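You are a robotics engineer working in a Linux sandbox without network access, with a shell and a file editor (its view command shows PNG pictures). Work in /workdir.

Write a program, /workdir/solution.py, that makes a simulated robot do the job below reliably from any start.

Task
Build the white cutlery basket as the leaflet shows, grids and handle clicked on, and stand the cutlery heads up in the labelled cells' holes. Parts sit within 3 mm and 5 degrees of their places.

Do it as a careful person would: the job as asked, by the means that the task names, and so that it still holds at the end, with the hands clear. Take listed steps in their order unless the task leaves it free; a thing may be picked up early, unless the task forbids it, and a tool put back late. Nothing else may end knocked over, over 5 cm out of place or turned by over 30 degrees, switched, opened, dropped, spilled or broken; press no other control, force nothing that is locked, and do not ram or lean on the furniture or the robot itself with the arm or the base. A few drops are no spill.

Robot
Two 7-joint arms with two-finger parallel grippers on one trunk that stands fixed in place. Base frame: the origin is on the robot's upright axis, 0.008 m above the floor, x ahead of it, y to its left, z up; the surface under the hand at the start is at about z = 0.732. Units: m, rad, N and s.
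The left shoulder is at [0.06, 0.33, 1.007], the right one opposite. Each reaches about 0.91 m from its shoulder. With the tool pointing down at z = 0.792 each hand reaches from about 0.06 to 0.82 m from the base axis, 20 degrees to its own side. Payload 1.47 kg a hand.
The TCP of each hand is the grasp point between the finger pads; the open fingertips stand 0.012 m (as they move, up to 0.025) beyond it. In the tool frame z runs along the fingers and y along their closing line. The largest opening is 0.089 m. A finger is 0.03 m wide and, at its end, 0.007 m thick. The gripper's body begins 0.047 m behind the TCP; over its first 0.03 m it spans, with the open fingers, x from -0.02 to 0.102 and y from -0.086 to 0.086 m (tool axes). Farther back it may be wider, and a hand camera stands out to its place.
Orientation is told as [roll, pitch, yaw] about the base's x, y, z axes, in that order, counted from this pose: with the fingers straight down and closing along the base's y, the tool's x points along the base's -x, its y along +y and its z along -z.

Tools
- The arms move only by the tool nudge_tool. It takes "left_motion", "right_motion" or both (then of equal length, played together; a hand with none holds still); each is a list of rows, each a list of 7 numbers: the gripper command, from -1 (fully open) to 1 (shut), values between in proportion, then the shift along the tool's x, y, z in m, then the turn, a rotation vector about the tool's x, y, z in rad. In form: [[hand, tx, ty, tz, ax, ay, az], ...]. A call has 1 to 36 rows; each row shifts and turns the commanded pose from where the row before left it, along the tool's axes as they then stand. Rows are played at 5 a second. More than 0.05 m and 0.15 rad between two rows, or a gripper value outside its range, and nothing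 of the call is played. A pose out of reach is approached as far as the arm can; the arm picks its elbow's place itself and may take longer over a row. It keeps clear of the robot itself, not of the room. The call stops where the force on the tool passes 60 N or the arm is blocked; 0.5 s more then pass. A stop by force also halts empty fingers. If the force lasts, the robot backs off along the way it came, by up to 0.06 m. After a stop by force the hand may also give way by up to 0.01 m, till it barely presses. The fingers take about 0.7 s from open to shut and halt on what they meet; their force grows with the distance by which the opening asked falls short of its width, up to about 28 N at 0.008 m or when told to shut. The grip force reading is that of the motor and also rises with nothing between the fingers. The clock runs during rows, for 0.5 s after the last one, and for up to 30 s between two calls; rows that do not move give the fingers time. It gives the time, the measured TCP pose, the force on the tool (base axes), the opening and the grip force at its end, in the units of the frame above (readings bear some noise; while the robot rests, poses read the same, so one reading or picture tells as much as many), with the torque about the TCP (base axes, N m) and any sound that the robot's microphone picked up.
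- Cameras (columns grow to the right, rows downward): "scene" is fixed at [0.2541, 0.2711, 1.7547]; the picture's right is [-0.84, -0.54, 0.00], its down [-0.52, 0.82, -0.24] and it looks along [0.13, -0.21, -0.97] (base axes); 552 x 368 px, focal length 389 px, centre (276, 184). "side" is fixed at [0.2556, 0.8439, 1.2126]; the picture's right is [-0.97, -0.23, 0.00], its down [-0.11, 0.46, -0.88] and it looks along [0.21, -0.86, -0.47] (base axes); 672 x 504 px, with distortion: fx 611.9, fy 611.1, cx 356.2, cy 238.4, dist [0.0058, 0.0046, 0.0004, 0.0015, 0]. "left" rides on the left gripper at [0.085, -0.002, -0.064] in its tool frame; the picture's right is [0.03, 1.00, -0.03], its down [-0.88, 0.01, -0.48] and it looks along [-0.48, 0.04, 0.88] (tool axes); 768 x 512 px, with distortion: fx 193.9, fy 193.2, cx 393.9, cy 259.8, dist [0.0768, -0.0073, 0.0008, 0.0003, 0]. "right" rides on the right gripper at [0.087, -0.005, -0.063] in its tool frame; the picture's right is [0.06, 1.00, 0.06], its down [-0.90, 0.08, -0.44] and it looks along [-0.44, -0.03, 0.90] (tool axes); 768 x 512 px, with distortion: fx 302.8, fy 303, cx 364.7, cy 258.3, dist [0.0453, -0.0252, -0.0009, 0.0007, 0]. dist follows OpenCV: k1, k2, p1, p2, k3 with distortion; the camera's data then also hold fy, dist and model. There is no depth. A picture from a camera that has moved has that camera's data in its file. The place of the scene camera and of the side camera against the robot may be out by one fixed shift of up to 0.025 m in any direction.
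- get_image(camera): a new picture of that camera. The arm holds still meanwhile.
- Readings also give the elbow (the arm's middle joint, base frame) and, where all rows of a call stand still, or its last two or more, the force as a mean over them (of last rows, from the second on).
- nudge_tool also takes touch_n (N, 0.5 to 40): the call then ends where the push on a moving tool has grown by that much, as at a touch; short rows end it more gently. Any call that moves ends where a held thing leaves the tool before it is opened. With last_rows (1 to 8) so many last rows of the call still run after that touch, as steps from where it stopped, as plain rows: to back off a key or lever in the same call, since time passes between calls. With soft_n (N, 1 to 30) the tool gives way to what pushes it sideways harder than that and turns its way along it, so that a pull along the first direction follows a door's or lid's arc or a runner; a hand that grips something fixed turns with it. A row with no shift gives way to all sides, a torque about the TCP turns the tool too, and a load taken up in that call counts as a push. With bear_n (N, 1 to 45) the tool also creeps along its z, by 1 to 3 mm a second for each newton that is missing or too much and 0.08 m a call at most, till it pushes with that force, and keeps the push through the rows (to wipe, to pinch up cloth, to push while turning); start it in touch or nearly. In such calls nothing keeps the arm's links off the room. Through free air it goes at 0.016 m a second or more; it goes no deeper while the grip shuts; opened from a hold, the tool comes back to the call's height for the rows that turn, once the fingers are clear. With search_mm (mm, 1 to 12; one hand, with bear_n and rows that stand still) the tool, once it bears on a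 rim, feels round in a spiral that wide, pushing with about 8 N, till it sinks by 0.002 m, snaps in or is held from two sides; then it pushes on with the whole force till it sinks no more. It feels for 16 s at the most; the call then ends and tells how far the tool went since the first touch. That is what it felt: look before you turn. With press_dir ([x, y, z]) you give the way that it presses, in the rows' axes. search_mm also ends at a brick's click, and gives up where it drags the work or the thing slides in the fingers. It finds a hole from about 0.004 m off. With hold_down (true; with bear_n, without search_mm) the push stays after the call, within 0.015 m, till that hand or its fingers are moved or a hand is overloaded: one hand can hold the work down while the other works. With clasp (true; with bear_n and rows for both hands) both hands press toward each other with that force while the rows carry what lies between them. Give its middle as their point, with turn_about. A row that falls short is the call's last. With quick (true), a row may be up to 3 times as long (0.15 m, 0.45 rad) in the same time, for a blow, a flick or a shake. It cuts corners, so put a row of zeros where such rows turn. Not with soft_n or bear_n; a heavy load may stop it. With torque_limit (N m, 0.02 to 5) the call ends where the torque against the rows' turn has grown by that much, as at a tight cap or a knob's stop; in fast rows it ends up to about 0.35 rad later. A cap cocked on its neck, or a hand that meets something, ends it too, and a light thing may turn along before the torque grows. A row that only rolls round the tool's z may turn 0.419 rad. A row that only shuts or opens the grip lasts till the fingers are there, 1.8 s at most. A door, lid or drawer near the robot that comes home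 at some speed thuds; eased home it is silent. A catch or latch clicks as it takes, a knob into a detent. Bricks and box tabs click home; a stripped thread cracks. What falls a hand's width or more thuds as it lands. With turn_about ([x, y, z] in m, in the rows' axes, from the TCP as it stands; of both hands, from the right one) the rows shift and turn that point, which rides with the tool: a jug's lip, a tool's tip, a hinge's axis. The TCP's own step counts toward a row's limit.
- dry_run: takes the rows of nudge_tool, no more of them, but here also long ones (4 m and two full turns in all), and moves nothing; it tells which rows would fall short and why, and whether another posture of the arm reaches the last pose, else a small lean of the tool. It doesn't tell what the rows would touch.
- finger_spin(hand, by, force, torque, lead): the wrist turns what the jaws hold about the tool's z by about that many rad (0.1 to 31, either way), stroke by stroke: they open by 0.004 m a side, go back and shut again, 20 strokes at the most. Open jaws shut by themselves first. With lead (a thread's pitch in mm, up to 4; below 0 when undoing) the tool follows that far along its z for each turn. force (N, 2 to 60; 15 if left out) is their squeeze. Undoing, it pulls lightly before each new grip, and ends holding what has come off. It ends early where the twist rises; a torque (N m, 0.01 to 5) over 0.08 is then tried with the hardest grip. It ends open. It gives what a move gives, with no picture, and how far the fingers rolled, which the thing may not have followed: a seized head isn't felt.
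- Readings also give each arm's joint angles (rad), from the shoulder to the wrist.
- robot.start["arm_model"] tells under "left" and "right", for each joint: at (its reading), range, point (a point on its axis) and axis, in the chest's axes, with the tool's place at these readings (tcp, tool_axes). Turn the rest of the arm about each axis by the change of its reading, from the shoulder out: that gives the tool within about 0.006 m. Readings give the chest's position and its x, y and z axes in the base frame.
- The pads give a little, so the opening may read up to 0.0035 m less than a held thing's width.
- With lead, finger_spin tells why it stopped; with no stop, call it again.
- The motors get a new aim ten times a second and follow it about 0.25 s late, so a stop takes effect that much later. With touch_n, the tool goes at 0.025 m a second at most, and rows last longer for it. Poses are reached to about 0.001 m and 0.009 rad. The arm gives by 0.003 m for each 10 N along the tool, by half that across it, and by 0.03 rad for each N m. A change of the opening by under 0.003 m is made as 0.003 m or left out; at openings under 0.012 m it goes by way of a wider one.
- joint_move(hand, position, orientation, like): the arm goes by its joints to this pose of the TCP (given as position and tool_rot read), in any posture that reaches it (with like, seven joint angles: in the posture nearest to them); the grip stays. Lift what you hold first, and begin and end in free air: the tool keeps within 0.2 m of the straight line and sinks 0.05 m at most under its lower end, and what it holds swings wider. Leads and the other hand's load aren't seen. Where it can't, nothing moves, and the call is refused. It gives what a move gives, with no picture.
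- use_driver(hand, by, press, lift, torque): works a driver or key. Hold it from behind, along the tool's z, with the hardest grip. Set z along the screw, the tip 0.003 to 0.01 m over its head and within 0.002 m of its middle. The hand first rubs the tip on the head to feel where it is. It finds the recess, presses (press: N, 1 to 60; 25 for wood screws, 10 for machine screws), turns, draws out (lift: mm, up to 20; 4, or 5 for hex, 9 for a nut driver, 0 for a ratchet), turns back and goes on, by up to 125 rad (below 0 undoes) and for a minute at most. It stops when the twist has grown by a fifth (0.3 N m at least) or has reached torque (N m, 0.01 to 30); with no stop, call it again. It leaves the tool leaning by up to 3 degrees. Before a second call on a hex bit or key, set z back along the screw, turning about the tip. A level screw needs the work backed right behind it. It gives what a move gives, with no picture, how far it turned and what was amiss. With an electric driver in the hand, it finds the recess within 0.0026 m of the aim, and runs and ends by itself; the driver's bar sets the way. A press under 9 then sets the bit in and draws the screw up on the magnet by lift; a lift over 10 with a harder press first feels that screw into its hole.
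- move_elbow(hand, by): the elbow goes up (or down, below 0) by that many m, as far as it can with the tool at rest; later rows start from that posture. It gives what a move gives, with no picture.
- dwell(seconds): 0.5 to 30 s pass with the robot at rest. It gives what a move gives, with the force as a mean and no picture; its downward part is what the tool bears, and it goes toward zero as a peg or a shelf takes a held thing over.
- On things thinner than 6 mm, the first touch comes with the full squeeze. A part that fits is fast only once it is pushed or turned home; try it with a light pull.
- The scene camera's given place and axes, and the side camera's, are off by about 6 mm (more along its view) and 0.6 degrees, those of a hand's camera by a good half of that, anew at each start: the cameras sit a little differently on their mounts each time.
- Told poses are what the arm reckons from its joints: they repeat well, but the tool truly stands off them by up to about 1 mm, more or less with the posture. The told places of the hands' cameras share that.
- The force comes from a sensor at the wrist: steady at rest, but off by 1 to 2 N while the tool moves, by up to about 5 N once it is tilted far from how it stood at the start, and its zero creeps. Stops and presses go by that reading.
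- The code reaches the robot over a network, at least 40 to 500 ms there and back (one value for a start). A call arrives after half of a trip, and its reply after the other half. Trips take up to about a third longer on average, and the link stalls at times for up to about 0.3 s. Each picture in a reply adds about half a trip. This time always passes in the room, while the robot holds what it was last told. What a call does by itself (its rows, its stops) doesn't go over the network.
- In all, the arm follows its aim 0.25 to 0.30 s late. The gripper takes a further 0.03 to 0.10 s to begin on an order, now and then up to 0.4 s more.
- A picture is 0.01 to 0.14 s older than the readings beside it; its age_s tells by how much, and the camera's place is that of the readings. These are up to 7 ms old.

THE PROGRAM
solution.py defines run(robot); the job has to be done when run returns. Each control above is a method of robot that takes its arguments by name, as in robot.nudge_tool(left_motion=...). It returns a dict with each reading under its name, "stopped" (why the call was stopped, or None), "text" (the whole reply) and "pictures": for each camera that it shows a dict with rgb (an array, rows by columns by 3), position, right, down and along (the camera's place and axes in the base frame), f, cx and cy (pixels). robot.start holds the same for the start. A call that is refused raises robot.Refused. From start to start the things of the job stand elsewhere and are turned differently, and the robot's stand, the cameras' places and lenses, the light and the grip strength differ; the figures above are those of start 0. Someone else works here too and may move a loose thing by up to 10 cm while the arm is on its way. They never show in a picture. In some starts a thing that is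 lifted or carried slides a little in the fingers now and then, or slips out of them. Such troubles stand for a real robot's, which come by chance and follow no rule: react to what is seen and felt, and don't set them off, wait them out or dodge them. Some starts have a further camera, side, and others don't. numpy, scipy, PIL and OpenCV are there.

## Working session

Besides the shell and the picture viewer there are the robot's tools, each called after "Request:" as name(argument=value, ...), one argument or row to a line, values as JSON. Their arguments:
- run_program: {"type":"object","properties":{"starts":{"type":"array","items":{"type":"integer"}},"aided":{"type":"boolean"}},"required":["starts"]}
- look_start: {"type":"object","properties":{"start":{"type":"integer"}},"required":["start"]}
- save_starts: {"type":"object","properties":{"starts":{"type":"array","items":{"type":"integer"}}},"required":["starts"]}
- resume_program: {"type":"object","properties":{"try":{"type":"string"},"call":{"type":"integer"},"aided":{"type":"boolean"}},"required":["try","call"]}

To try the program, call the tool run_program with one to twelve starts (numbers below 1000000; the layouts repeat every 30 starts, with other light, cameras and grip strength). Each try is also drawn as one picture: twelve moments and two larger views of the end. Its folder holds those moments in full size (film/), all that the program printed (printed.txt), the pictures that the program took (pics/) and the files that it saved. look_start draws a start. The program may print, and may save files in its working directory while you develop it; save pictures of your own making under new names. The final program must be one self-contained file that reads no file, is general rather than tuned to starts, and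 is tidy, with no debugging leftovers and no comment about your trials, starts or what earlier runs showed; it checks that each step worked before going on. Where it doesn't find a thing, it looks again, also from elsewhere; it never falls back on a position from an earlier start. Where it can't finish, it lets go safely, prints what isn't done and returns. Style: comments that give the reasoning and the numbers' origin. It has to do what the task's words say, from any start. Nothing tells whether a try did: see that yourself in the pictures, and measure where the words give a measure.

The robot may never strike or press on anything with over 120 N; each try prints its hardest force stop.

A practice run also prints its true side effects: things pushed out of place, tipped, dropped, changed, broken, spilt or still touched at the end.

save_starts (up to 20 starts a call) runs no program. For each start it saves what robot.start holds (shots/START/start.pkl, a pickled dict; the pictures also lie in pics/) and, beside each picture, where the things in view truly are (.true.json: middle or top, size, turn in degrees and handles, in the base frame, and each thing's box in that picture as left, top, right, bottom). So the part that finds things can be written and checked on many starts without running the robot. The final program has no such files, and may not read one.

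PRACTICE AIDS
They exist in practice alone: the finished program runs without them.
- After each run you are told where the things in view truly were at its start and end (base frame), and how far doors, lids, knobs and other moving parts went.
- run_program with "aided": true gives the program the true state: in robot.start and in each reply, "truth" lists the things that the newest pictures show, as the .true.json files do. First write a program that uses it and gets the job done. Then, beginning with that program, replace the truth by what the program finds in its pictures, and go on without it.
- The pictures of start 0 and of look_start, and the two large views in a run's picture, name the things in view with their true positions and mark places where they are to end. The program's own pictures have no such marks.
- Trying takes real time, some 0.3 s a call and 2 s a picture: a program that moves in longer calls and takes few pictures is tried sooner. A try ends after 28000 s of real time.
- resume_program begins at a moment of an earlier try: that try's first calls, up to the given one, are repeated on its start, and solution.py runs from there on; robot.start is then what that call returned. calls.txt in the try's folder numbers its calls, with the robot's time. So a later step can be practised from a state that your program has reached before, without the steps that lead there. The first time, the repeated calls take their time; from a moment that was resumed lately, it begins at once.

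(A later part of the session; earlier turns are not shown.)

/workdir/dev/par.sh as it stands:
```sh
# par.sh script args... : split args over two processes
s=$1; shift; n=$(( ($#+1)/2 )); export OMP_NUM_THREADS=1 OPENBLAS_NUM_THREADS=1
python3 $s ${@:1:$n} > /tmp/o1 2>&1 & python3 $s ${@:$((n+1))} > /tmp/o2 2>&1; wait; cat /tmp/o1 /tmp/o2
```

```bash
cd /workdir && cat src/k_job.py; cat dev/spy.py dev/e10.py; bash dev/par.sh dev/t22.py 0 1 4 5 9 13 14 20 25 7 11 21
```

```text
# ----------------------------------------------------------------------------------------------
# The job
# ----------------------------------------------------------------------------------------------

# The grey dividers are sought last, when all that may hide them or look like them is known.
NUMBERS = {"grid": 3, "handle": 1, "fork": 2, "spoon": 2, "teaspoon": 2, "divider": 2}


class Seat:
    def __init__(self, kind, place):
        self.kind, self.place, self.part = kind, pose(np.array(place) * kind.shape.unit), None
        self.goals = [Goal(self.place @ twin, [self.place @ step @ twin for step in kind.entry], kind.mouth, kind.guided - MM)
                      for twin in kind.twins[:2]]

    def height(self, basket):
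        """How far the part is over its seat."""
        return self.part.middle[2] - apply(basket @ self.place, self.kind.middle)[2]


class Job:
    def __init__(self, robot):
        self.rig = Rig(robot)
        self.scene = self.seats = None

    def overview(self):
        """Pictures from high up that show the whole board, and the basket's rough pose in them."""
        views = []
        for ahead, lean in ((0.42, 0.4), (0.5, 0.6), (0.33, 0.3)):
            for arm in self.rig.arms:
                T = hand_pose(arm.linkage.shoulder * [1, 0.7, 1] + [ahead, 0.05, 0.11], 0, lean)
                stance = self.rig.space(arm).stance(arm, T)
                if stance:
                    arm.swing(T, stance.joints)
            views += [self.rig.picture(arm) for arm in self.rig.arms]
            score, guess = find_board(views, 0.75)
            if score > 0.4:
                return views, guess
        raise Trouble("the board was not found")

    def zone_views(self, arm, middle):
        """Pictures of a patch of the board from the left, the right, above and the front."""
        side = 1 if arm is self.rig.left else -1
        return self.rig.look(arm, middle[None], [(side * 1.3, 0.5, 0.29), (0, 0, 0.3), (-side * 1.4, 0.6, 0.28),
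                                                 (0, 0.7, 0.28)])

    def survey(self):
        rig = self.rig
        far, guess = self.overview()
        rig.scene, close = Scene(guess, 1.0), []
        for arm, side in ((rig.right, -1), (rig.left, 1)):
            close += rig.look(arm, rig.scene.point([[0, 0, RIM[2]]]),
                              [(side * 1.5, 0.6, 0.24), (0, 0, 0.19), (0, 0.65, 0.2), (-side * 1.4, 0.6, 0.25)])
            far += self.zone_views(arm, rig.scene.point([-50, side * 260, 20]))
            rig.park(arm)
        basket, scale, quality = calibrate(close, far, guess)
        if quality < FOUND:
            raise Trouble("the basket's rim was not found")
        rig.scene = self.scene = Scene(basket, scale)
        self.scene.learn_colours(close + far)
        self.scene.search(close + far, self.missing())
        self.scene.lost += list(self.scene.point([(-80, 220, 20), (-80, -260, 20)]))  # for what is still missing
        divider, grid, handle = self.scene.kinds[:3]
        # The leaflet's order. The grids go on from the left, so that the next gap faces the watcher.
        self.seats = ([Seat(divider, (0, y, FLOOR)) for y in (SLOT_Y, -SLOT_Y)]
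                      + [Seat(grid, (0, y, RIM[2] - PLUG)) for y in (CELL_Y, 0, -CELL_Y)]
                      + [Seat(handle, (SOCKET[0], 0, HANDLE_SEAT))]
                      + [Seat(kind, (0, y + hole, FLOOR)) for kind, y in self.scene.read_labels(close)
                         for hole in (HOLE_Y, -HOLE_Y)])

    def missing(self):
        kinds = {kind.name: kind for kind in self.scene.kinds}
        wanted = collections.Counter({kinds[name]: number for name, number in NUMBERS.items()})
        return wanted - collections.Counter(part.kind for part in self.scene.parts)

    def loose(self, kind=None):
        return [part for part in self.scene.parts if not part.seated and kind in (None, part.kind)]

    def find_basket(self):
        """Find the basket anew, near its last place or by the board."""
        scene = self.scene
        views = [view for arm in self.rig.arms for view in self.zone_views(arm, scene.point([0, 0, RIM[2]]))]
        for guess in (scene.basket, find_board(views, scene.basket[2, 3])[1]):
            last = scene.basket
            scene.move_basket(guess)
            scene.sure = share(scene.register(views, *WIDE_SEARCH)) > FOUND
            if scene.sure:
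                return
            scene.move_basket(last)
        raise Trouble("the basket was not found again")

    def find_parts(self, kind):
        """Look for lost parts where they were last, then all over till there is one of this kind."""
        scene = self.scene
        zones = list(scene.point([(-50, 260, 20), (-50, -260, 20), (-130, 0, 20), (60, 90, 20), (60, -90, 20)]))
        while self.missing() and (scene.lost or zones and not self.loose(kind)):
            middle = (scene.lost or zones).pop(0)
            views = self.zone_views(self.rig.left if middle[1] > 0 else self.rig.right, middle)
            if len(views) > 1:
                scene.search(views, self.missing())
        scene.lost.clear()
        if not self.loose(kind):
            raise Trouble(f"no {kind.name} was found")

    def plan_detour(self, parts, failed):
        """A plan that lays one of the parts where it is easier to take, or moves what hems it in."""
        def distance(other):
            return min(norm(other.middle - part.middle) for part in parts)

        for part in sorted(self.loose(), key=distance):
            for rest in part.kind.rests if distance(part) < 0.12 else ():
                if plan := plan_transfer(self.rig, [part], lay_bys(self.scene, part, rest), failed):
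                    return plan
        for part in parts:
            self.scene.lose(part)
        raise Trouble(f"there is no way to take the {parts[0].kind.name}")

    def carry(self, seat, failed):
        """Put a part into the seat. True if it was felt or heard to go home."""
        self.find_parts(seat.kind)
        for _ in range(4):
            parts = self.loose(seat.kind)
            direct = plan_transfer(self.rig, parts, seat.goals, failed)
            plan = direct or self.plan_detour(parts, failed)
            transfer = Transfer(self.rig, plan)
            try:
                transfer.fetch()
                if direct:
                    home, seat.part = transfer.deliver(), transfer.part
                    return home
                transfer.set_down()
            except Trouble:
                failed.append(plan)
                transfer.give_back()
                if direct and norm((transfer.part.T - transfer.goal)[:2, 3]) < 0.005:
                    seat.part = transfer.part  # it left the hand right over its seat, so it may be in it
                else:
                    self.scene.lose(transfer.part)
                raise
        raise Trouble(f"no {seat.kind.name} can be taken to its place")

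    def vacate(self, seat):
        self.scene.lose(seat.part)
        seat.part = None
        raise Trouble(f"the {seat.kind.name} is not in its place")

    def locate(self, seat):
        """Find the part at its seat in both cameras or, failing that, from other places."""
        def fit(start):
            return fit_pose(kind.whole, place @ pivot @ start @ inv(pivot), views, scene.bodies(part), (5, 3, 1.5, 1),
                            (0.001, 0.001, 0.002, 0.05, 0.05, 0.3), pivot)

        scene, kind, part, pivot = self.scene, seat.kind, seat.part, shift(z=seat.kind.guided)
        if kind.head:  # it stands on its flat foot, or else it leans by 7 degrees against the hole's edge
            leans = [np.eye(4)] + [turn(rot(EZ * angle) @ EX, 0.12) for angle in spaced(np.pi, 0.8)]
            starts = [lean @ turn(EZ, yaw) for lean in leans for yaw in (0, 0.5, -0.5)]
        else:
            starts = [shift(z=height) for height in np.arange(0, kind.guided + 0.004, 0.005)]
        views = [self.rig.picture(arm) for arm in self.rig.arms]
        for arm in (None, *self.rig.arms):
            views += self.rig.look(arm, part.middle[None] + 0.05 * EZ, [(0.6, 0.9, 0.2)]) if arm else []
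            scene.register(views)
            place = scene.basket @ seat.place
            T, counts = max(map(fit, starts), key=lambda fit: share(fit[1]))
            if share(counts) > FOUND:
                part.T = T
                return
        self.vacate(seat)

    def push_home(self, seat):
        """Push on the part with shut fingers; True if it is then felt at its seat's height."""
        place = self.scene.basket @ seat.place
        arm, push, hover = plan_finish(self.rig, seat.part, Goal(seat.place, [], max(0, seat.height(self.scene.basket)), 0))
        self.rig.travel_over(arm, hover)
        arm.set_gap(0)
        free, arm.heard_snap, point = arm.force, False, EZ * fingertip(0)
        touched = not arm.feel(hover.T, raised(place @ push.T, -0.006), speed=0.015)
        level, depth = (apply(T, point)[2] for T in (place @ push.T, arm.tool))
        if touched and seat.kind.snaps:
            depth = arm.press(point, level - 0.004, free)
        arm.move(hover.T, speed=0.05)
        return level - 0.004 < depth < level + SEATED

    def square(self, seat):
        """Pinch a head by its faces and stand the piece upright."""
        place = self.scene.basket @ seat.place
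        arm, grip, hover = plan_finish(self.rig, seat.part, Goal(seat.place, [], 0.04, 0))
        # The pads turn the head and take out a lean toward them; one along them has to be followed.
        hole, axis = EZ * seat.kind.guided, place[:3, :3].T @ seat.part.T[:3, 2]
        leaning = place @ about(hole, turn(EX, -axis[1] * (abs(axis[1]) > 0.04))) @ grip.T
        self.rig.travel_over(arm, hover)
        arm.set_gap(grip.width)
        if arm.move(hover.T, speed=0.1) and arm.feel(leaning):
            arm.set_gap(0)
            arm.feel(place @ grip.T, speed=0.015)
            arm.set_gap(grip.width)
        arm.move(hover.T, speed=0.05)

    def stand_upright(self, seat):
        """A piece that drops into its hole may spin or tip, so square it till it is seen to be right."""
        self.locate(seat)
        for _ in range(3):
            self.square(seat)
            self.locate(seat)
            off = np.degrees(rotvec(inv(self.scene.basket @ seat.place) @ seat.part.T))
            if norm(off[:2]) < 4 and abs(off[2]) < 5:
                return
        print(f"A {seat.kind.name} still looks {norm(off):.0f} degrees askew.")

    def drive_home(self, seat, home):
        """A divider is hidden in its slot, so it is checked by touch alone; the rest also by sight."""
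        def is_seen_within(height):
            self.locate(seat)
            over = seat.height(self.scene.basket)
            return over < height and seat.kind.offset(seat.part.T, raised(self.scene.basket @ seat.place, over)) < 0.004

        if not home and (not seat.kind.snaps or is_seen_within(seat.kind.guided + MM)):
            home = self.push_home(seat)
        if not home or seat.kind.snaps and not is_seen_within(SEATED):
            self.vacate(seat)

    def fill(self, seat, failed):
        if not self.scene.sure:
            self.find_basket()
        home = not seat.part and self.carry(seat, failed)
        if seat.kind.head:
            self.stand_upright(seat)
        else:
            self.drive_home(seat, home)
        seat.part.T, seat.part.seated = self.scene.basket @ seat.place, True

    def do(self):
        persist(self.survey, 3)
        for seat in self.seats:
            persist(functools.partial(self.fill, seat, []), 8)

    def clear_hands(self):
        for arm in sorted(self.rig.arms, key=lambda arm: -arm.tool[2, 3]):
            with contextlib.suppress(Trouble):
                self.rig.park(arm)


def persist(step, attempts):
    for _ in range(attempts - 1):
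        try:
            return step()
        except Trouble as trouble:
            print(f"Trying again: {trouble}.")
    return step()


def run(robot):
    job = Job(robot)
    try:
        job.do()
        print("The basket is built and the cutlery stands in it.")
    except (Trouble, robot.Refused) as trouble:
        left = [seat.kind.name for seat in job.seats if not (seat.part and seat.part.seated)] if job.seats else NUMBERS
        print(f"Stopped: {trouble}. Not fitted: {', '.join(left)}.")
    job.clear_hands()


import pickle,time,os,sys,io,traceback
np.set_printoptions(suppress=True,precision=2,linewidth=200)
class Spy:
    def __init__(s,r): s.r=r; s.start=r.start; s.Refused=r.Refused; s.n=0; s.f=open('trace.txt','w'); s.clock=0; s.truth=None; s.truths=[]
    def __getattr__(s,name):
        if name.startswith('__'): raise AttributeError(name)
        def call(**k):
            s.n+=1
            try: o=getattr(s.r,name)(**k)
            except s.r.Refused as e: P('REFUSED',name,k.get('hand'),str(e)[:150]); raise
            s.clock=o.get('clock',s.clock); s.truth=o.get('truth') or s.truth
            if o.get('truth'): s.truths.append((s.n,o['truth']))
            ex={a:str(v)[:220] for a,v in o.items() if not a.startswith(('left','right','chest','stopped in')) and a not in('text','pictures','truth','stops so far','clock','arm_model') and v and 'as was asked' not in str(v)}
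            if ex: P('!!',name,ex)
            if name=='joint_move':
                d=abs(np.array(o[k['hand']+'_joint angles'])-k['like']).max()
                if d>0.3: P('!! posture differs',np.array(k['like']),o[k['hand']+'_joint angles'])
            s.last=o
            return o
        return call
def P(*a): print(SPY.n,'%.0fs'%SPY.clock,*[round(float(v),2) if isinstance(v,(float,np.floating)) else v for v in a],file=SPY.f,flush=True)
class Pk(pickle.Pickler):
    def persistent_id(s,o):
        if isinstance(o,Spy): return 'SPY'
        if isinstance(o,type) and globals().get(o.__name__) is o and o.__name__!='Rotation': return o.__name__
        if isinstance(o,np.ndarray) and o.ndim==3 and id(o) in PICS: return PICS[id(o)][0]
class Un(pickle.Unpickler):
    def persistent_load(s,p):
        if not p.endswith('.png'): return globals().get(p)
        a=cv2.imread(p)[...,::-1].astype(np.float32); PICS[id(a)]=(p,None); return a
PICS={}
def dump(name,o):
    os.makedirs('st',exist_ok=True); Pk(open('st/%03d_%s.pkl'%(SPY.n,name),'wb')).dump(o)
def undump(f): return Un(open(f,'rb')).load()
def wrapm(cls,name,before=None,after=None):
    f=getattr(cls,name) if cls else globals()[name]
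    def g(*a,**k):
        if before: before(*a,**k)
        t=time.process_time(); r=f(*a,**k)
        if after: after(r,time.process_time()-t,*a,**k)
        return r
    setattr(cls,name,g) if cls else globals().__setitem__(name,g)
def _pic(v,t,rig,arm):
    os.makedirs('im',exist_ok=True); v.n=SPY.n; v.hand=arm.name; f=os.path.abspath('im/%03d_%s.png'%(SPY.n,arm.name)); cv2.imwrite(f,v.rgb[...,::-1].astype('u1'),[cv2.IMWRITE_PNG_COMPRESSION,1]); PICS[id(v.rgb)]=(f,None)
def where(S,T): return '%s tilt%.0f yaw%.0f'%((apply(inv(S.basket),T[:3,3])*1000).round(1),np.degrees(np.arccos(np.clip(T[2,2],-1,1))),np.degrees(np.arctan2(-T[0,1],T[1,1])))
def hooks():
    wrapm(Rig,'picture',after=_pic)
    wrapm(None,'calibrate',lambda *a:dump('calib',a),lambda r,t,c,f,g:P('calib',len(c),len(f),r[0][:3,3]*1000,'k %.4f'%r[1],r[2],'cpu',t))
def pq(cn): return '/'.join('%d:%d'%(100*share(c),c[1]) for c in np.reshape(cn,(-1,2)) if c[1])
def hooks2():
    C=[]
    def fp(r,t,shape,T,*a): C.append((shape,T,r))
    wrapm(None,'fit_pose',after=fp)
    wrapm(None,'plan_transfer',after=lambda p,t,rig,parts,*a:P('PLAN',*((p.pick.part.kind.name,p.arm.name,'cost',p.grip.cost,'at',where(rig.scene,p.pick.part.T),'open',p.pick.opening*1000,'to',where(rig.scene,rig.scene.basket@p.put.goal.place),'h',p.put.height*1000) if p else ('none',len(parts))),'cpu',t))
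    def st(s):
        a=s.arm; D=inv(s.goal)@s.part.T; return '%s r%s F%s gap%.1f'%((D[:3,3]*1000).round(2),np.degrees(rotvec(D)).round(1),a.force.round(1),a.gap*1000)
    def g1(r,t,s):
        D=s.arm.held@s.grip.T; P('gauge',st(s),'slid',(D[:3,3]*1000).round(1),np.degrees(rotvec(D)).round(1),pq(max(C,key=lambda c:share(c[2][1]))[2][1]),len(C),'cpu',t)
    wrapm(Transfer,'gauge',lambda s:(C.clear(),globals().__setitem__('TR',s)),g1)
    def r0(S,views,*a,**k): S._b=S.basket; S._t=[v.told for v in views]; dump('reg',(S,views,globals().get('TR')))
    wrapm(Scene,'register',r0,lambda r,t,S,views,*a,**k:P(' reg',pq(r.reshape(len(views),-1,2).sum(1)),((S.basket-S._b)[:3,3]*1000).round(2),*[((v.told-T)[:3,3]*1000).round(1) for v,T in zip(views[:2],S._t)]))
    for n in ('steer','lower','insert','let_go'): wrapm(Transfer,n,after=lambda r,t,s,*a,n=n:P(' '+n,st(s),'' if r is None else r))
    def f1(r,t,s): P('fetched gap %.1f/%.1f'%(s.arm.gap*1000,s.grip.width*1000),*['%s %s %s;'%(sh.colour[0],pq(c[-1]),((B-A)[:3,3]*1000).round(1) if len(c)>1 or i==0 else '') for i,(sh,A,(B,c)) in enumerate(C)])
    wrapm(Transfer,'fetch',lambda s:C.clear(),f1)
    def pw(r,t,s):
        if t>0.01: e=apply(inv(s.goal),(s.watcher.tool@s.watcher.mount)[:3,3]); P(' post',bool(s.post),(e*1000).round(),'cpu',t)
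    wrapm(Transfer,'post_watcher',after=pw)
    wrapm(Rig,'park',lambda r,a:P(' park',a.name))
    def pr(a,point,lowest,free):
        a.L=[]; m=a.move
        def mv(*p,**k): r=m(*p,**k); a.L.append('%.1f%s%s'%((apply(a.tool,point)[2]-lowest)*1000,(a.force-free).round(),'*'*a.heard_snap)); return r
        a.move=mv
    wrapm(Arm,'press',pr,lambda r,t,a,*p:(P(' press',*a.L),vars(a).pop('move')))
    wrapm(Trouble,'__init__',lambda e,m:P('TROUBLE',m,*['%s %s;'%(sh.colour,pq(c)) for sh,A,(B,c) in C[-2:]]))
    wrapm(Scene,'search',lambda S,v,w:dump('search',(S,v,w)),lambda r,t,S,v,w:P('search',len(v),{k.name:n for k,n in w.items()},'->',len(S.parts),'cpu',t))
    wrapm(Job,'fill',lambda j,*s:dump('job',j))
    wrapm(Job,'push_home',after=lambda r,t,j,s:P('push_home',s.kind.name,r))
    def loc(r,t,j,s):
        D=inv(j.scene.basket@s.place)@s.part.T; ts=[t for n,x in SPY.truths[-2:] for t in x if t['name'].split()[-1]==s.kind.name]; q=min(ts,key=lambda t:norm(np.array(t['centre'])-s.part.middle)) if ts else None
        P('locate',s.kind.name,((apply(D,EZ*s.kind.guided)-EZ*s.kind.guided)*1000).round(1),np.degrees(rotvec(D)).round(1),pq(max(C,key=lambda c:share(c[2][1]))[2][1]),q and ('true',q.get('tilt'),round((q['yaw']+180-np.degrees(rotvec(j.scene.basket)[2]))%180-90)),'cpu',t)
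    wrapm(Job,'locate',lambda j,s:(C.clear(),globals().__setitem__('TR',s)),loc)
    wrapm(None,'plan_finish',after=lambda r,t,*a:P(' finish',r[0].name,r[1].cost,r[1].width*1000,'cpu',t))
_run=run
def run(robot):
    global SPY
    SPY=Spy(robot); hooks(); hooks2()
    try: _run(SPY)
    finally: dump('truth',SPY.truths); P('end',time.process_time())
0 0.46 hL0.0/0,0 h0 fR0.0/0,0 h39 R0.0/43 R0.0/43 L0.0/43 L0.0/43 L0.3/43 L0.0/43 18s
1 0.69 hL0.6/0,0 h0 fR0.0/0,0 h39 L0.2/43 L0.2/43 L0.4/43 L0.4/43 R0.7/43 R0.2/43 21s
4 0.70 hL0.6/0,0 h0 fR0.0/0,0 h42 L0.0/44 L0.2/44 L0.2/44 L0.4/44 R1.0/44 R1.0/44 15s
5 0.69 hL1.0/0,1 h0 fR0.0/0,0 h42 L0.2/45 L0.4/45 L0.4/45 R0.4/45 R0.5/45 R0.0/45 15s
9 0.74 hL0.8/0,0 h0 fR0.0/0,0 h42 L0.2/45 L0.4/45 L0.4/45 NONE! NONE! NONE! 9 10 11 16s
13 0.66 hL0.8/0,0 h0 fR0.0/0,0 h39 L0.2/43 R0.2/43 R0.2/43 R0.0/43 R0.3/43 R0.0/43 GRID!! 28s
14 0.68 hL0.6/0,0 h0 fR0.1/0,0 h42 L0.2/44 L0.2/44 L0.4/44 R0.4/44 R0.5/44 R0.2/44 19s
20 0.66 hL0.4/0,0 h0 fR0.0/0,0 h42 L0.0/45 L0.0/45 L0.2/45 L0.2/45 R0.5/45 R0.2/45 16s
25 0.71 hL3.0/0,0 h0 fR0.1/0,0 h42 L0.6/45 R0.8/45 R0.6/45 R0.4/45 R0.5/45 R0.2/45 GRID!! 13s
7 0.55 hL0.0/0,0 h0 fR0.0/0,0 h39 L0.0/43 L0.0/43 L0.0/43 L0.0/43 L0.3/43 L0.0/43 19s
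11 0.50 hL0.0/0,0 h0 fR0.0/0,0 h42 L0.0/46 L0.0/46 L0.0/46 L0.0/46 L0.3/46 L0.0/46 13s
21 0.61 hL0.0/0,0 h0 fR0.0/0,0 h39 L0.0/44 L0.0/44 L0.0/44 L0.0/44 L0.3/44 R0.0/44 17s
```

```bash
cd /workdir && cat > dev/mk.sh <<'E'
cat src/*.py dev/spy.py dev/e10.py > solution.py && python3 -c "import solution" && rm -rf __pycache__
E
cat > dev/tr.sh <<'E'
# tr.sh rundir : condensed trace
grep -v " reg \|gauge\|steer\|lower\|let_go\| press\|fetched\|heard\| post\| park\| insert\|touch" $1/trace.txt | cut -c1-${2:-170} | uniq -f2 -c | sed 's/^ *1 //'
E
bash dev/mk.sh; cat dev/sub.py; cat dev/c2.py
```

```text
def sub(f,*pairs):
    f='/workdir/'+f; s=open(f).read()
    for a,b in zip(pairs[::2],pairs[1::2]):
        if isinstance(a,tuple):
            assert s.count(a[0])==1,(f,s.count(a[0]),a[0]); i=s.index(a[0]); j=s.index(a[1],i+1) if a[1] else len(s); s=s[:i]+b+s[j:]
        else:
            assert s.count(a)==1,(f,s.count(a),a); s=s.replace(a,b)
    open(f,'w').write(s)
exec(open('dev/common.py').read()); exec(open('dev/spy.py').read())
def truth(d):
    f=glob.glob(d+'/st/*truth.pkl'); T={}
    for n,ts in (undump(f[0]) if f else []):
        for t in ts: T[t['name'],tuple(np.round(t['centre'],2))]=t
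    return list(T.values())
def drawfit(v,shape,T,others,size=(250,250),pad=12,reach=1.5):
    M=inv(v.T)@T; e=find_edges(v,shape,M,others,reach); P=v.pixels(apply(M,e.points)); A=v.pixels(apply(M,shape.skin if shape.boxes else e.points)); A=A[v.holds(A)]
    if not len(A): return np.zeros((size[1],size[0],3),'u1')
    lo=np.maximum(A.min(0)-pad,0).astype(int); hi=np.minimum(A.max(0)+pad,v.rgb.shape[1::-1]).astype(int); zoom=min(size[0]/(hi-lo)[0],size[1]/(hi-lo)[1])
    im=cv2.resize(v.rgb[lo[1]:hi[1],lo[0]:hi[0]]*v.camera.gain,None,fx=zoom,fy=zoom,interpolation=cv2.INTER_CUBIC).clip(0,255).astype('u1')
    err=np.sum(P*e.normals,1)-e.places
    for p,a,w,r in zip((P-lo+0.5)*zoom-0.5,err,e.clarity,e.reach): cv2.circle(im,(int(p[0]*16),int(p[1]*16)),18,(255,0,0) if w<=0.2 else (0,255,0) if abs(a)<r/2 else (255,0,255),-1,cv2.LINE_AA,4)
    return im
def centre(p):
    H=max(s.skin[:,2].max() for s,_ in p.bodies()); return apply(p.T,[0,0,H/2])
def fixv(V):
    for v in V:
        if not hasattr(v,'tool'): v.tool=v.blinds[0 if v.hand=='left' else 1][1]
    return V
```

Request:
run_program(
  starts=[12,0],
  aided=true,
)

```text
start 12: the program ran to its end; ended at 1016 s after 568 calls; force stops 0; side effects: none; picture: runs/023_start12/film.png
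truly, at the start (base frame, m): grey divider middle [0.583, 0.19, 0.778], turned -86.0 degrees; grey divider middle [0.571, 0.145, 0.778], turned -86.0 degrees; blue fork middle [0.595, -0.182, 0.758], turned -86.0 degrees; blue fork middle [0.602, -0.287, 0.758], turned -86.0 degrees; red spoon middle [0.603, -0.323, 0.758], turned -86.0 degrees; red spoon middle [0.596, -0.217, 0.758], turned -86.0 degrees; yellow teaspoon middle [0.584, -0.253, 0.758], turned -86.0 degrees; yellow teaspoon middle [0.591, -0.359, 0.758], turned -86.0 degrees; teal grid middle [0.462, 0.025, 0.75], turned -99.0 degrees; teal grid middle [0.452, 0.297, 0.75], turned -52.0 degrees; teal grid middle [0.584, 0.333, 0.75], turned 124.0 degrees; teal handle middle [0.674, 0.223, 0.789], turned 151.0 degrees
truly, at the end (base frame, m): grey divider middle [0.632, 0.023, 0.782], turned -86.0 degrees; grey divider middle [0.637, -0.059, 0.782], turned 94.0 degrees; blue fork middle [0.629, 0.084, 0.834], turned -86.0 degrees; blue fork middle [0.631, 0.044, 0.834], turned -86.0 degrees; red spoon middle [0.635, -0.037, 0.832], turned -86.0 degrees; red spoon middle [0.632, 0.003, 0.832], turned -86.0 degrees; yellow teaspoon middle [0.638, -0.08, 0.818], turned -86.0 degrees; yellow teaspoon middle [0.64, -0.12, 0.818], turned -86.0 degrees; teal grid middle [0.64, -0.099, 0.823], turned 94.0 degrees; teal grid middle [0.635, -0.017, 0.823], turned 94.0 degrees; teal grid middle [0.629, 0.064, 0.823], turned 94.0 degrees; teal handle middle [0.666, -0.015, 0.834], turned 94.0 degrees
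Trying again: no free way for the right hand.
Trying again: a teaspoon is no longer where it was.
The basket is built and the cutlery stands in it.

start 0: the program ran to its end; ended at 869 s after 503 calls; force stops 0; side effects: none; picture: runs/023_start0/film.png
truly, at the start (base frame, m): grey divider middle [0.427, 0.234, 0.781], turned -92.0 degrees; grey divider middle [0.425, 0.191, 0.781], turned -92.0 degrees; blue fork middle [0.399, -0.142, 0.76], turned -92.0 degrees; blue fork middle [0.395, -0.249, 0.76], turned -92.0 degrees; red spoon middle [0.391, -0.285, 0.76], turned -92.0 degrees; red spoon middle [0.396, -0.178, 0.76], turned -92.0 degrees; yellow teaspoon middle [0.38, -0.213, 0.76], turned -92.0 degrees; yellow teaspoon middle [0.375, -0.32, 0.76], turned -92.0 degrees; teal grid middle [0.298, 0.371, 0.752], turned 136.0 degrees; teal grid middle [0.334, 0.148, 0.752], turned 74.0 degrees; teal grid middle [0.467, 0.33, 0.752], turned 8.0 degrees; teal handle middle [0.543, 0.259, 0.792], turned 50.0 degrees; white cutlery basket middle [0.463, 0.02, 0.783], turned -92.0 degrees; cutlery basket board middle [0.418, 0.021, 0.748], turned -92.0 degrees; basket leaflet middle [0.744, 0.058, 0.865], turned -105.0 degrees
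truly, at the end (base frame, m): grey divider middle [0.457, 0.06, 0.785], turned -92.0 degrees; grey divider middle [0.454, -0.022, 0.785], turned 88.0 degrees; blue fork middle [0.461, 0.121, 0.838], turned -92.0 degrees; blue fork middle [0.459, 0.083, 0.838], turned -92.0 degrees; red spoon middle [0.456, 0.0, 0.836], turned -92.0 degrees; red spoon middle [0.457, 0.04, 0.836], turned -92.0 degrees; yellow teaspoon middle [0.454, -0.042, 0.821], turned -92.0 degrees; yellow teaspoon middle [0.452, -0.083, 0.821], turned -92.0 degrees; teal grid middle [0.453, -0.064, 0.826], turned 88.0 degrees; teal grid middle [0.46, 0.102, 0.826], turned 88.0 degrees; teal grid middle [0.456, 0.019, 0.826], turned 88.0 degrees; teal handle middle [0.488, 0.018, 0.838], turned 88.0 degrees; white cutlery basket middle [0.463, 0.019, 0.783], turned -92.0 degrees; cutlery basket board middle [0.418, 0.021, 0.748], turned -92.0 degrees
The basket is built and the cutlery stands in it.
```

```bash
cd /workdir && bash dev/tr.sh runs/023_start12 | grep -v "finish" ; grep "locate\|TROUBLE\|end" runs/023_start0/trace.txt | cut -c1-150
```

```text
61 85s calib 8 10 [634.23 -17.39 741.12] k 0.9702 0.97 cpu 9.27
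61 85s search 18 {'grid': 3, 'handle': 1, 'fork': 2, 'spoon': 2, 'teaspoon': 2, 'divider': 2} -> 12 cpu 12.34
61 85s PLAN divider left cost 0.0 at [-36.9 208.2  -0.2] tilt2 yaw-176 open 31.88 to [ 0.  41.   3.6] tilt0 yaw-176 h 0.0 cpu 0.14
87 149s PLAN divider left cost 0.21 at [-52.1 167.4   0.1] tilt3 yaw4 open 31.88 to [  0.  -41.    3.6] tilt0 yaw-176 h 0.0 cpu 0.11
112 196s PLAN grid left cost 0.0 at [-27.  352.6  -0.7] tilt0 yaw33 open 78.06 to [ 0.  82.  72.9] tilt0 yaw4 h 0.0 cpu 0.12
147 250s locate grid [ 0.4  0.1 -1. ] [-0.2 -0.  -0.1] 89:148/95:121 ('true', 0, 0) cpu 0.22
147 250s PLAN grid left cost 0.0 at [-161.6  326.1   -1.3] tilt0 yaw-143 open 78.06 to [-0.  -0.  72.9] tilt0 yaw4 h 0.0 cpu 0.11
181 308s locate grid [-0.  -0.1 -0.5] [-0.2  0.4  0.1] 90:144/94:144 ('true', 0, 0) cpu 0.22
181 308s PLAN grid left cost 0.31 at [-169.3   52.9   -0.3] tilt0 yaw171 open 78.06 to [  0.  -82.   72.9] tilt0 yaw4 h 0.0 cpu 0.31
213 364s locate grid [ 0.2 -0.2  0.8] [-0.5  0.8  0.1] 88:137/91:154 ('true', 0, 1) cpu 0.23
213 364s PLAN handle left cost 0.21 at [ 54.5 237.4  -0.4] tilt0 yaw-119 open 39.06 to [31.8  0.  44.4] tilt0 yaw-177 h 0.0 cpu 0.25
250 417s locate handle [0.  0.3 0.2] [-0.2 -0.1 -0.1] 82:86/94:117 ('true', 0, 0) cpu 0.36
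250 417s PLAN fork right cost 0.12 at [-140.  -161.4   17.1] tilt90 yaw-176 open 26.87 to [  0.  102.    3.6] tilt0 yaw-176 h 42.0 cpu 2.05
277 467s locate fork [ 0.4  0.3 -0.5] [-0.7 -0.2  3.8] 83:54/85:72 ('true', 1, -1) cpu 0.95
288 489s locate fork [ 0.5 -0.3 -0.8] [-0.   0.4 -0.8] 81:44/89:72 ('true', 0, 0) cpu 0.88
288 489s PLAN fork right cost 0.12 at [-140.3 -267.2   16.5] tilt90 yaw-176 open 26.87 to [ 0.  62.   3.6] tilt0 yaw-176 h 42.0 cpu 2.16
316 545s locate fork [ 1.2 -0.6 -0.9] [-0.   0.2  4.2] 76:54/85:73 ('true', 0, 1) cpu 0.92
327 566s locate fork [-0.1 -0.5 -0.7] [-0.   0.4 -1.2] 67:34/84:73 ('true', 0, 0) cpu 0.91
327 566s PLAN spoon right cost 0.2 at [-139.4 -196.6   16.5] tilt90 yaw-176 open 26.87 to [ 0.  20.   3.6] tilt0 yaw-176 h 39.0 cpu 3.5
358 623s locate spoon [-0.9 -0.1 -0.9] [ -0.6  -0.6 -28.9] 77:36/83:78 ('true', 0, -30) cpu 1.03
368 642s locate spoon [-0.8  0.5 -0.6] [ 0.1 -0.8 -0.1] 43:34/85:77 ('true', 0, 0) cpu 1.06
368 642s PLAN spoon right cost 1.42 at [-140.5 -302.    16.8] tilt90 yaw-176 open 16.87 to [  0.  -20.    3.6] tilt0 yaw-176 h 48.0 cpu 6.29
      3 395 700s TROUBLE no free way for the right hand yellow 94:85; red 86:64/93:87/89:76;
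397 706s TROUBLE the spoon has slid too far in the fingers yellow 94:85; red 86:64/93:87/89:76;
401 717s TROUBLE the hand caught on the spoon yellow 94:85; red 86:64/93:87/89:76;
415 735s search 4 {'spoon': 1} -> 12 cpu 1.55
415 735s PLAN spoon right cost 1.42 at [-139.8 -301.4   17. ] tilt90 yaw-177 open 20.87 to [  0.  -20.    3.6] tilt0 yaw-176 h 48.0 cpu 8.77
425 761s TROUBLE a teaspoon is no longer where it was red 93:70/93:88; yellow 22:43;
439 778s search 4 {'spoon': 1, 'teaspoon': 1} -> 12 cpu 2.21
439 778s PLAN spoon right cost 1.6 at [-139.6 -301.3   16.7] tilt90 yaw-177 open 16.87 to [  0.  -20.    3.6] tilt0 yaw-176 h 54.0 cpu 5.66
467 833s locate spoon [-0.4  2.  -0.2] [  1.2  -0.5 -14.2] 75:54/72:55 ('true', 0, -15) cpu 0.97
481 856s locate spoon [-0.6  0.1 -1.5] [-2.2 -1.4 -2.8] 85:62/59:30 ('true', 0, 0) cpu 1.0
481 856s PLAN teaspoon right cost 0.12 at [-140.1 -232.4   17. ] tilt90 yaw-176 open 26.87 to [  0.  -62.    3.6] tilt0 yaw-176 h 42.0 cpu 1.83
510 906s locate teaspoon [ 0.7  0.7 -1.5] [ 0.9 -0.7 26.3] 76:33/82:52 ('true', 0, 27) cpu 0.99
524 930s locate teaspoon [-0.5  0.5 -1.6] [ 1.7 -1.3 -1.5] 77:34/56:13 ('true', 0, 0) cpu 0.96
524 930s PLAN teaspoon right cost 1.22 at [-143.9 -337.    16.3] tilt88 yaw-179 open 20.87 to [   0.  -102.     3.6] tilt0 yaw-176 h 39.0 cpu 3.71
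552 985s locate teaspoon [ 1.1 -0.6 -0.7] [ -1.3  -2.  -15.3] 75:28/90:45 ('true', 1, -16) cpu 1.04
564 1006s locate teaspoon [-0.4 -0.6  0.3] [ 0.3 -1.4 -3.1] 63:27/69:41 ('true', 0, 0) cpu 1.02
568 1016s end 115.39
147 244s locate grid [ 0.2  0.2 -0.8] [-0.3  0.1  0. ] 95:157/87:127 ('true', 0, 0) cpu 0.21
179 294s locate grid [-0.1  0.1  0.1] [ 0.6  0.4 -0. ] 95:137/84:144 ('true', 0, 0) cpu 0.22
213 352s locate grid [ 0.2 -2.4  0.7] [-0.7  1.3  1.3] 87:140/82:106 ('true', 0, 0) cpu 0.23
244 396s locate handle [-0.1 -0.   0.6] [-0.  -0.2  0.3] 74:78/93:115 ('true', 0, 0) cpu 0.35
275 448s locate fork [ 0.5 -0.8 -0.6] [-0.   0.4 -3.8] 85:45/84:73 ('true', 0, -6) cpu 0.88
287 470s locate fork [ 0.4 -0.5 -0.6] [0.6 0.1 2.1] 82:45/76:58 ('true', 0, 0) cpu 0.9
313 515s locate fork [ 0.1  0.6 -0.8] [-0.   0.4  7.4] 84:45/75:72 ('true', 0, 3) cpu 0.83
325 536s locate fork [ 0.3  0.4 -1.3] [0.  0.2 2.1] 82:44/84:43 ('true', 0, 0) cpu 0.89
352 582s locate spoon [ 0.4  0.1 -0.5] [ -0.1  -1.  -17. ] 85:48/72:60 ('true', 0, -18) cpu 1.09
365 603s locate spoon [-0.   0.3 -0.5] [-0.  -1.3 -0.1] 68:33/80:60 ('true', 0, 0) cpu 1.02
400 670s locate spoon [ 0.3  0.3 -0.1] [-0.3 -0.6 -7.2] 82:37/76:58 ('true', 0, -7) cpu 1.05
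413 694s locate spoon [-0.6  0.5 -0.3] [-0.1 -0.5  0.8] 72:30/81:60 ('true', 0, 0) cpu 1.11
445 754s locate teaspoon [-0.   0.5 -0.8] [ 2.  -1.  26.2] 79:28/76:55 ('true', 1, 26) cpu 1.21
455 774s locate teaspoon [-0.   0.9 -0.8] [ 0.2 -0.5 -0.8] 71:15/81:55 ('true', 0, 0) cpu 1.21
487 836s locate teaspoon [ 0.8  1.7 -0.3] [-0.2 -2.4  5.8] 73:27/79:54 ('true', 1, 4) cpu 1.01
498 857s locate teaspoon [-0.4  1.1  0.2] [-0.1 -3.   2.3] 81:30/83:55 ('true', 0, 0) cpu 1.01
503 869s end 82.85
```

View /workdir/runs/023_start12/film.png

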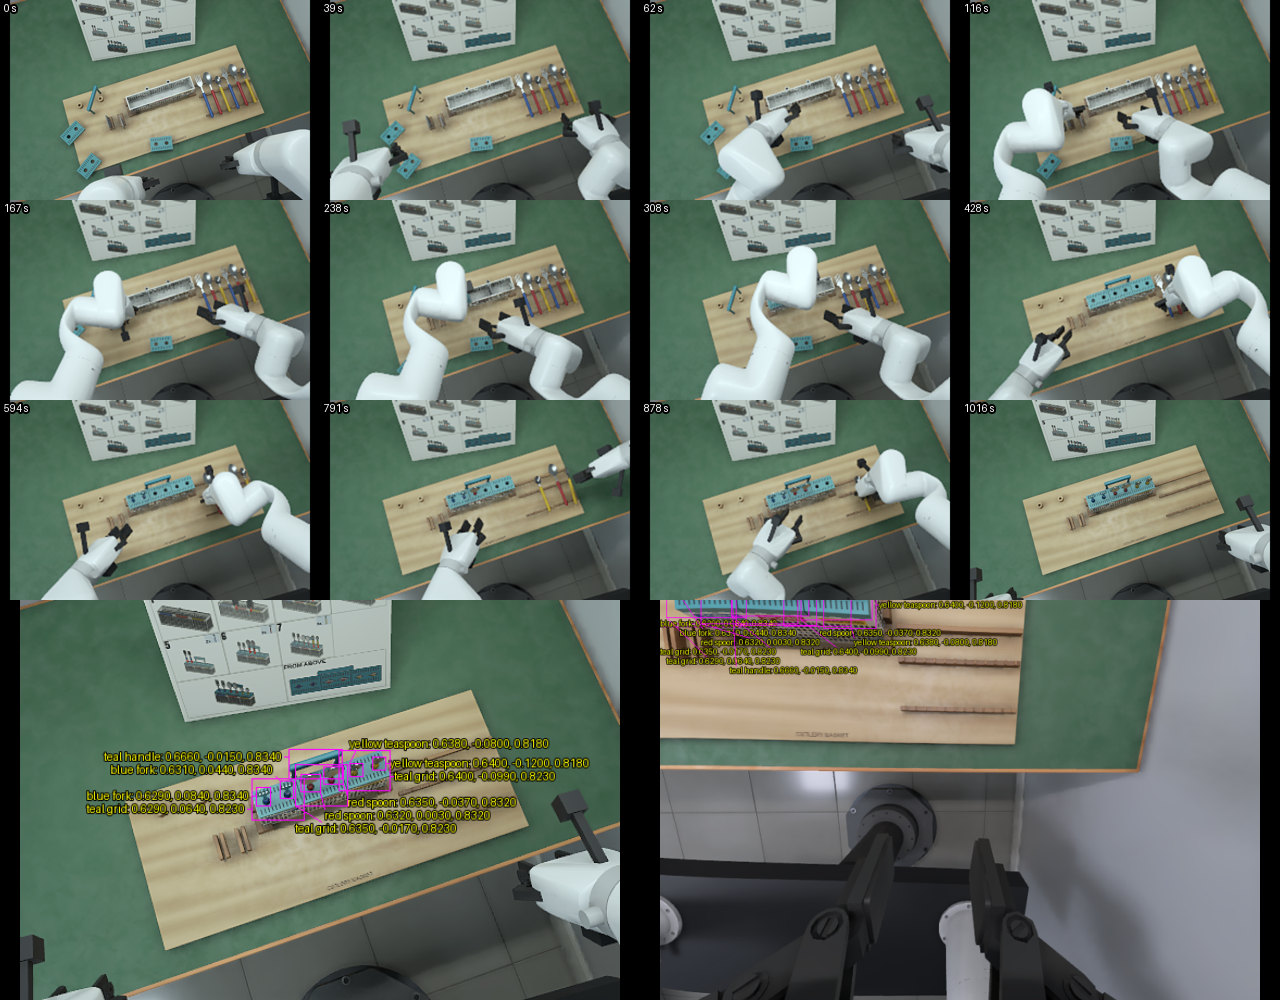

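```bash
cd /workdir && cat dev/common.py; awk '$1>=368 && $1<=402' runs/023_start12/trace.txt | cut -c1-220; ls runs/023_start12/st | tr '\n' ' '
```

```text
import pickle,glob,sys,time
for f in sorted(glob.glob('src/*.py')): exec(compile(open(f).read(),f,'exec'))
np.set_printoptions(suppress=True,precision=2,linewidth=170)
def load(d):
    log=pickle.load(open(d+'/log.pkl','rb')); cams={h:Camera() for h in('left','right','scene')}; V=[]
    for l in log:
        v=View(l['pic'],cams[l['hand']],[(hand_shape(l["gap"],2,False),l["tool"])] if 'tool' in l else []); v.tag=l['tag']; v.hand=l['hand']; v.l=l; V.append(v)
    T={}
    for l in log:
        for t in l.get('truth') or []: T[t['name'],tuple(np.round(t['centre'],2))]=t
    return V,cams,list(T.values())
def draw(v,items,zoom=3,pad=25,size=None):
    """items: (shape,T) ; crop round them"""
    P=[]
    for sh,T in items:
        e=np.linalg.inv(T)@v.T; r=sh.edges(e[:3,3]); r=r[~sh.hides(r[:,:3],e[:3,3])]; uv=v.project(apply(T,r[:,:3])); P.append(uv[v.holds(uv)])
    P=np.vstack(P) if P else np.zeros((0,2))
    if len(P): lo=np.maximum(P.min(0)-pad,0).astype(int); hi=np.minimum(P.max(0)+pad,v.rgb.shape[1::-1]).astype(int)
    else: lo=np.array([0,0]); hi=np.array(v.rgb.shape[1::-1])
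    if size: zoom=min(size[0]/(hi-lo)[0],size[1]/(hi-lo)[1])
    im=cv2.resize(v.rgb[lo[1]:hi[1],lo[0]:hi[0]],None,fx=zoom,fy=zoom,interpolation=cv2.INTER_CUBIC).clip(0,255).astype('u1')
    for p in ((P-lo+0.5)*zoom-0.5): cv2.circle(im,(int(round(p[0]*16)),int(round(p[1]*16))),16,(255,0,255),-1,cv2.LINE_AA,4)
    return im
def tile(ims,cols,out,size=None,labels=None):
    w=size[0] if size else max(i.shape[1] for i in ims); h=size[1] if size else max(i.shape[0] for i in ims)
    M=np.zeros((h*((len(ims)+cols-1)//cols),w*cols,3),'u1')
    for i,im in enumerate(ims):
        im=im[:h,:w]; M[h*(i//cols):h*(i//cols)+im.shape[0],w*(i%cols):w*(i%cols)+im.shape[1]]=im
        if labels: cv2.putText(M,str(labels[i]),(w*(i%cols)+3,h*(i//cols)+14),0,0.5,(255,255,0),1,cv2.LINE_AA)
    cv2.imwrite(out,M[...,::-1])
import json
def loadpic(f,cam=None):
    p=json.load(open(f[:-4]+'.json')); p['rgb']=cv2.imread(f)[...,::-1].copy(); return View(p,cam or Camera())
def ortho(v,T,k,o,a,b,ra,rb,ppm=8,tick=5):
    """plane through o (mm, nominal) with axes a (right), b (up); ranges in mm"""
    u=np.arange(ra[0],ra[1],1/ppm); w=np.arange(rb[1],rb[0],-1/ppm)
    P=np.array(o)+u[None,:,None]*np.array(a)+w[:,None,None]*np.array(b)
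    uv=v.project(apply(T,P*k*MM)); im=cv2.remap(v.rgb,uv.astype('f4'),None,cv2.INTER_CUBIC).clip(0,255).astype('u1')
    for t in range(int(np.ceil(ra[0]/tick))*tick,int(ra[1]),tick):
        X=int(round((t-ra[0])*ppm))
        for s in range(int(np.ceil(rb[0]/tick))*tick,int(rb[1]),tick): cv2.circle(im,(X,int(round((rb[1]-s)*ppm))),1,(255,0,0),-1)
        if t%(2*tick)==0: cv2.putText(im,str(t),(X-8,im.shape[0]-3),0,0.35,(255,0,255),1,cv2.LINE_AA)
    for s in range(int(np.ceil(rb[0]/tick))*tick,int(rb[1]),tick):
        if s%(2*tick)==0: cv2.putText(im,str(s),(0,int((rb[1]-s)*ppm)+4),0,0.35,(255,0,255),1,cv2.LINE_AA)
    return im
def load2(d,state='state'):
    V,cams,T=load(d); S=pickle.load(open(f'{d}/{state}.pkl','rb'))
    for a in S['arms']: cams[a['name']].__dict__.update(a['camera'])
    return V,S,T
def scene7(d):
    import os
    V,cams,T=load(d); close=[v for v in V if v.tag in('y+','y-','front')]; far=[v for v in V if v.tag in('survey','cutlery','parts','parts2')]
    B,k,fx,sh=pickle.load(open(d+'/cal2.pkl','rb'))
    for h in fx: cams[h].fix=fx[h]
    S=Scene(B,k); S.learn_colours(close+far); return S,close+far,T
def drawfit(v,shape,T,others,size=(250,250),pad=12,reach=1.5):
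    M=inv(v.T)@T; e=find_edges(v,shape,M,others,reach); P=v.pixels(apply(M,e.points)); A=v.pixels(apply(M,shape.skin)); A=A[v.holds(A)]
    if not len(A): return np.zeros((size[1],size[0],3),'u1')
    lo=np.maximum(A.min(0)-pad,0).astype(int); hi=np.minimum(A.max(0)+pad,v.rgb.shape[1::-1]).astype(int); zoom=min(size[0]/(hi-lo)[0],size[1]/(hi-lo)[1])
    im=cv2.resize(v.rgb[lo[1]:hi[1],lo[0]:hi[0]]*v.camera.gain,None,fx=zoom,fy=zoom,interpolation=cv2.INTER_CUBIC).clip(0,255).astype('u1')
    err=np.sum(P*e.normals,1)-e.places
    for p,a,w,r in zip((P-lo+0.5)*zoom-0.5,err,e.weights,e.reach): cv2.circle(im,(int(p[0]*16),int(p[1]*16)),18,(255,0,0) if w<=0.2 else (0,255,0) if abs(a)<r/2 else (255,0,255),-1,cv2.LINE_AA,4)
    return im
368 642s  reg 91:377/94:521 [-0.23 -0.67  0.05] [0.1 0.4 0. ] [-0.1 -0.4 -0. ]
368 642s locate spoon [-0.8  0.5 -0.6] [ 0.1 -0.8 -0.1] 43:34/85:77 ('true', 0, 0) cpu 1.06
368 642s PLAN spoon right cost 1.42 at [-140.5 -302.    16.8] tilt90 yaw-176 open 16.87 to [  0.  -20.    3.6] tilt0 yaw-176 h 48.0 cpu 6.29
379 669s  post True [  96. -153.  264.] cpu 0.42
387 686s fetched gap 11.1/10.9 r 79:65 [-0.2  0.  -0.1]; y 89:65 ; y 66:57 ; r 94:88 [-0.   0.9 -1.7]; y 89:49 ; y 94:85 ; r 89:76 [-0.   0.2 -0.4];
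387 686s  park left
395 700s TROUBLE no free way for the right hand yellow 94:85; red 86:64/93:87/89:76;
396 703s TROUBLE no free way for the right hand yellow 94:85; red 86:64/93:87/89:76;
397 706s TROUBLE no free way for the right hand yellow 94:85; red 86:64/93:87/89:76;
397 706s TROUBLE the spoon has slid too far in the fingers yellow 94:85; red 86:64/93:87/89:76;
401 717s TROUBLE the hand caught on the spoon yellow 94:85; red 86:64/93:87/89:76;
061_calib.pkl 061_job.pkl 061_search.pkl 081_reg.pkl 087_job.pkl 106_reg.pkl 112_job.pkl 131_reg.pkl 147_job.pkl 147_reg.pkl 165_reg.pkl 181_job.pkl 181_reg.pkl 200_reg.pkl 213_job.pkl 213_reg.pkl 230_reg.pkl 235_reg.pkl 250_job.pkl 250_reg.pkl 269_reg.pkl 277_reg.pkl 288_job.pkl 288_reg.pkl 308_reg.pkl 316_reg.pkl 327_job.pkl 327_reg.pkl 347_reg.pkl 350_reg.pkl 358_reg.pkl 368_job.pkl 368_reg.pkl 402_job.pkl 415_search.pkl 426_job.pkl 439_search.pkl 459_reg.pkl 467_reg.pkl 481_job.pkl 481_reg.pkl 502_reg.pkl 510_reg.pkl 524_job.pkl 524_reg.pkl 544_reg.pkl 552_reg.pkl 564_reg.pkl 568_truth.pkl 
```

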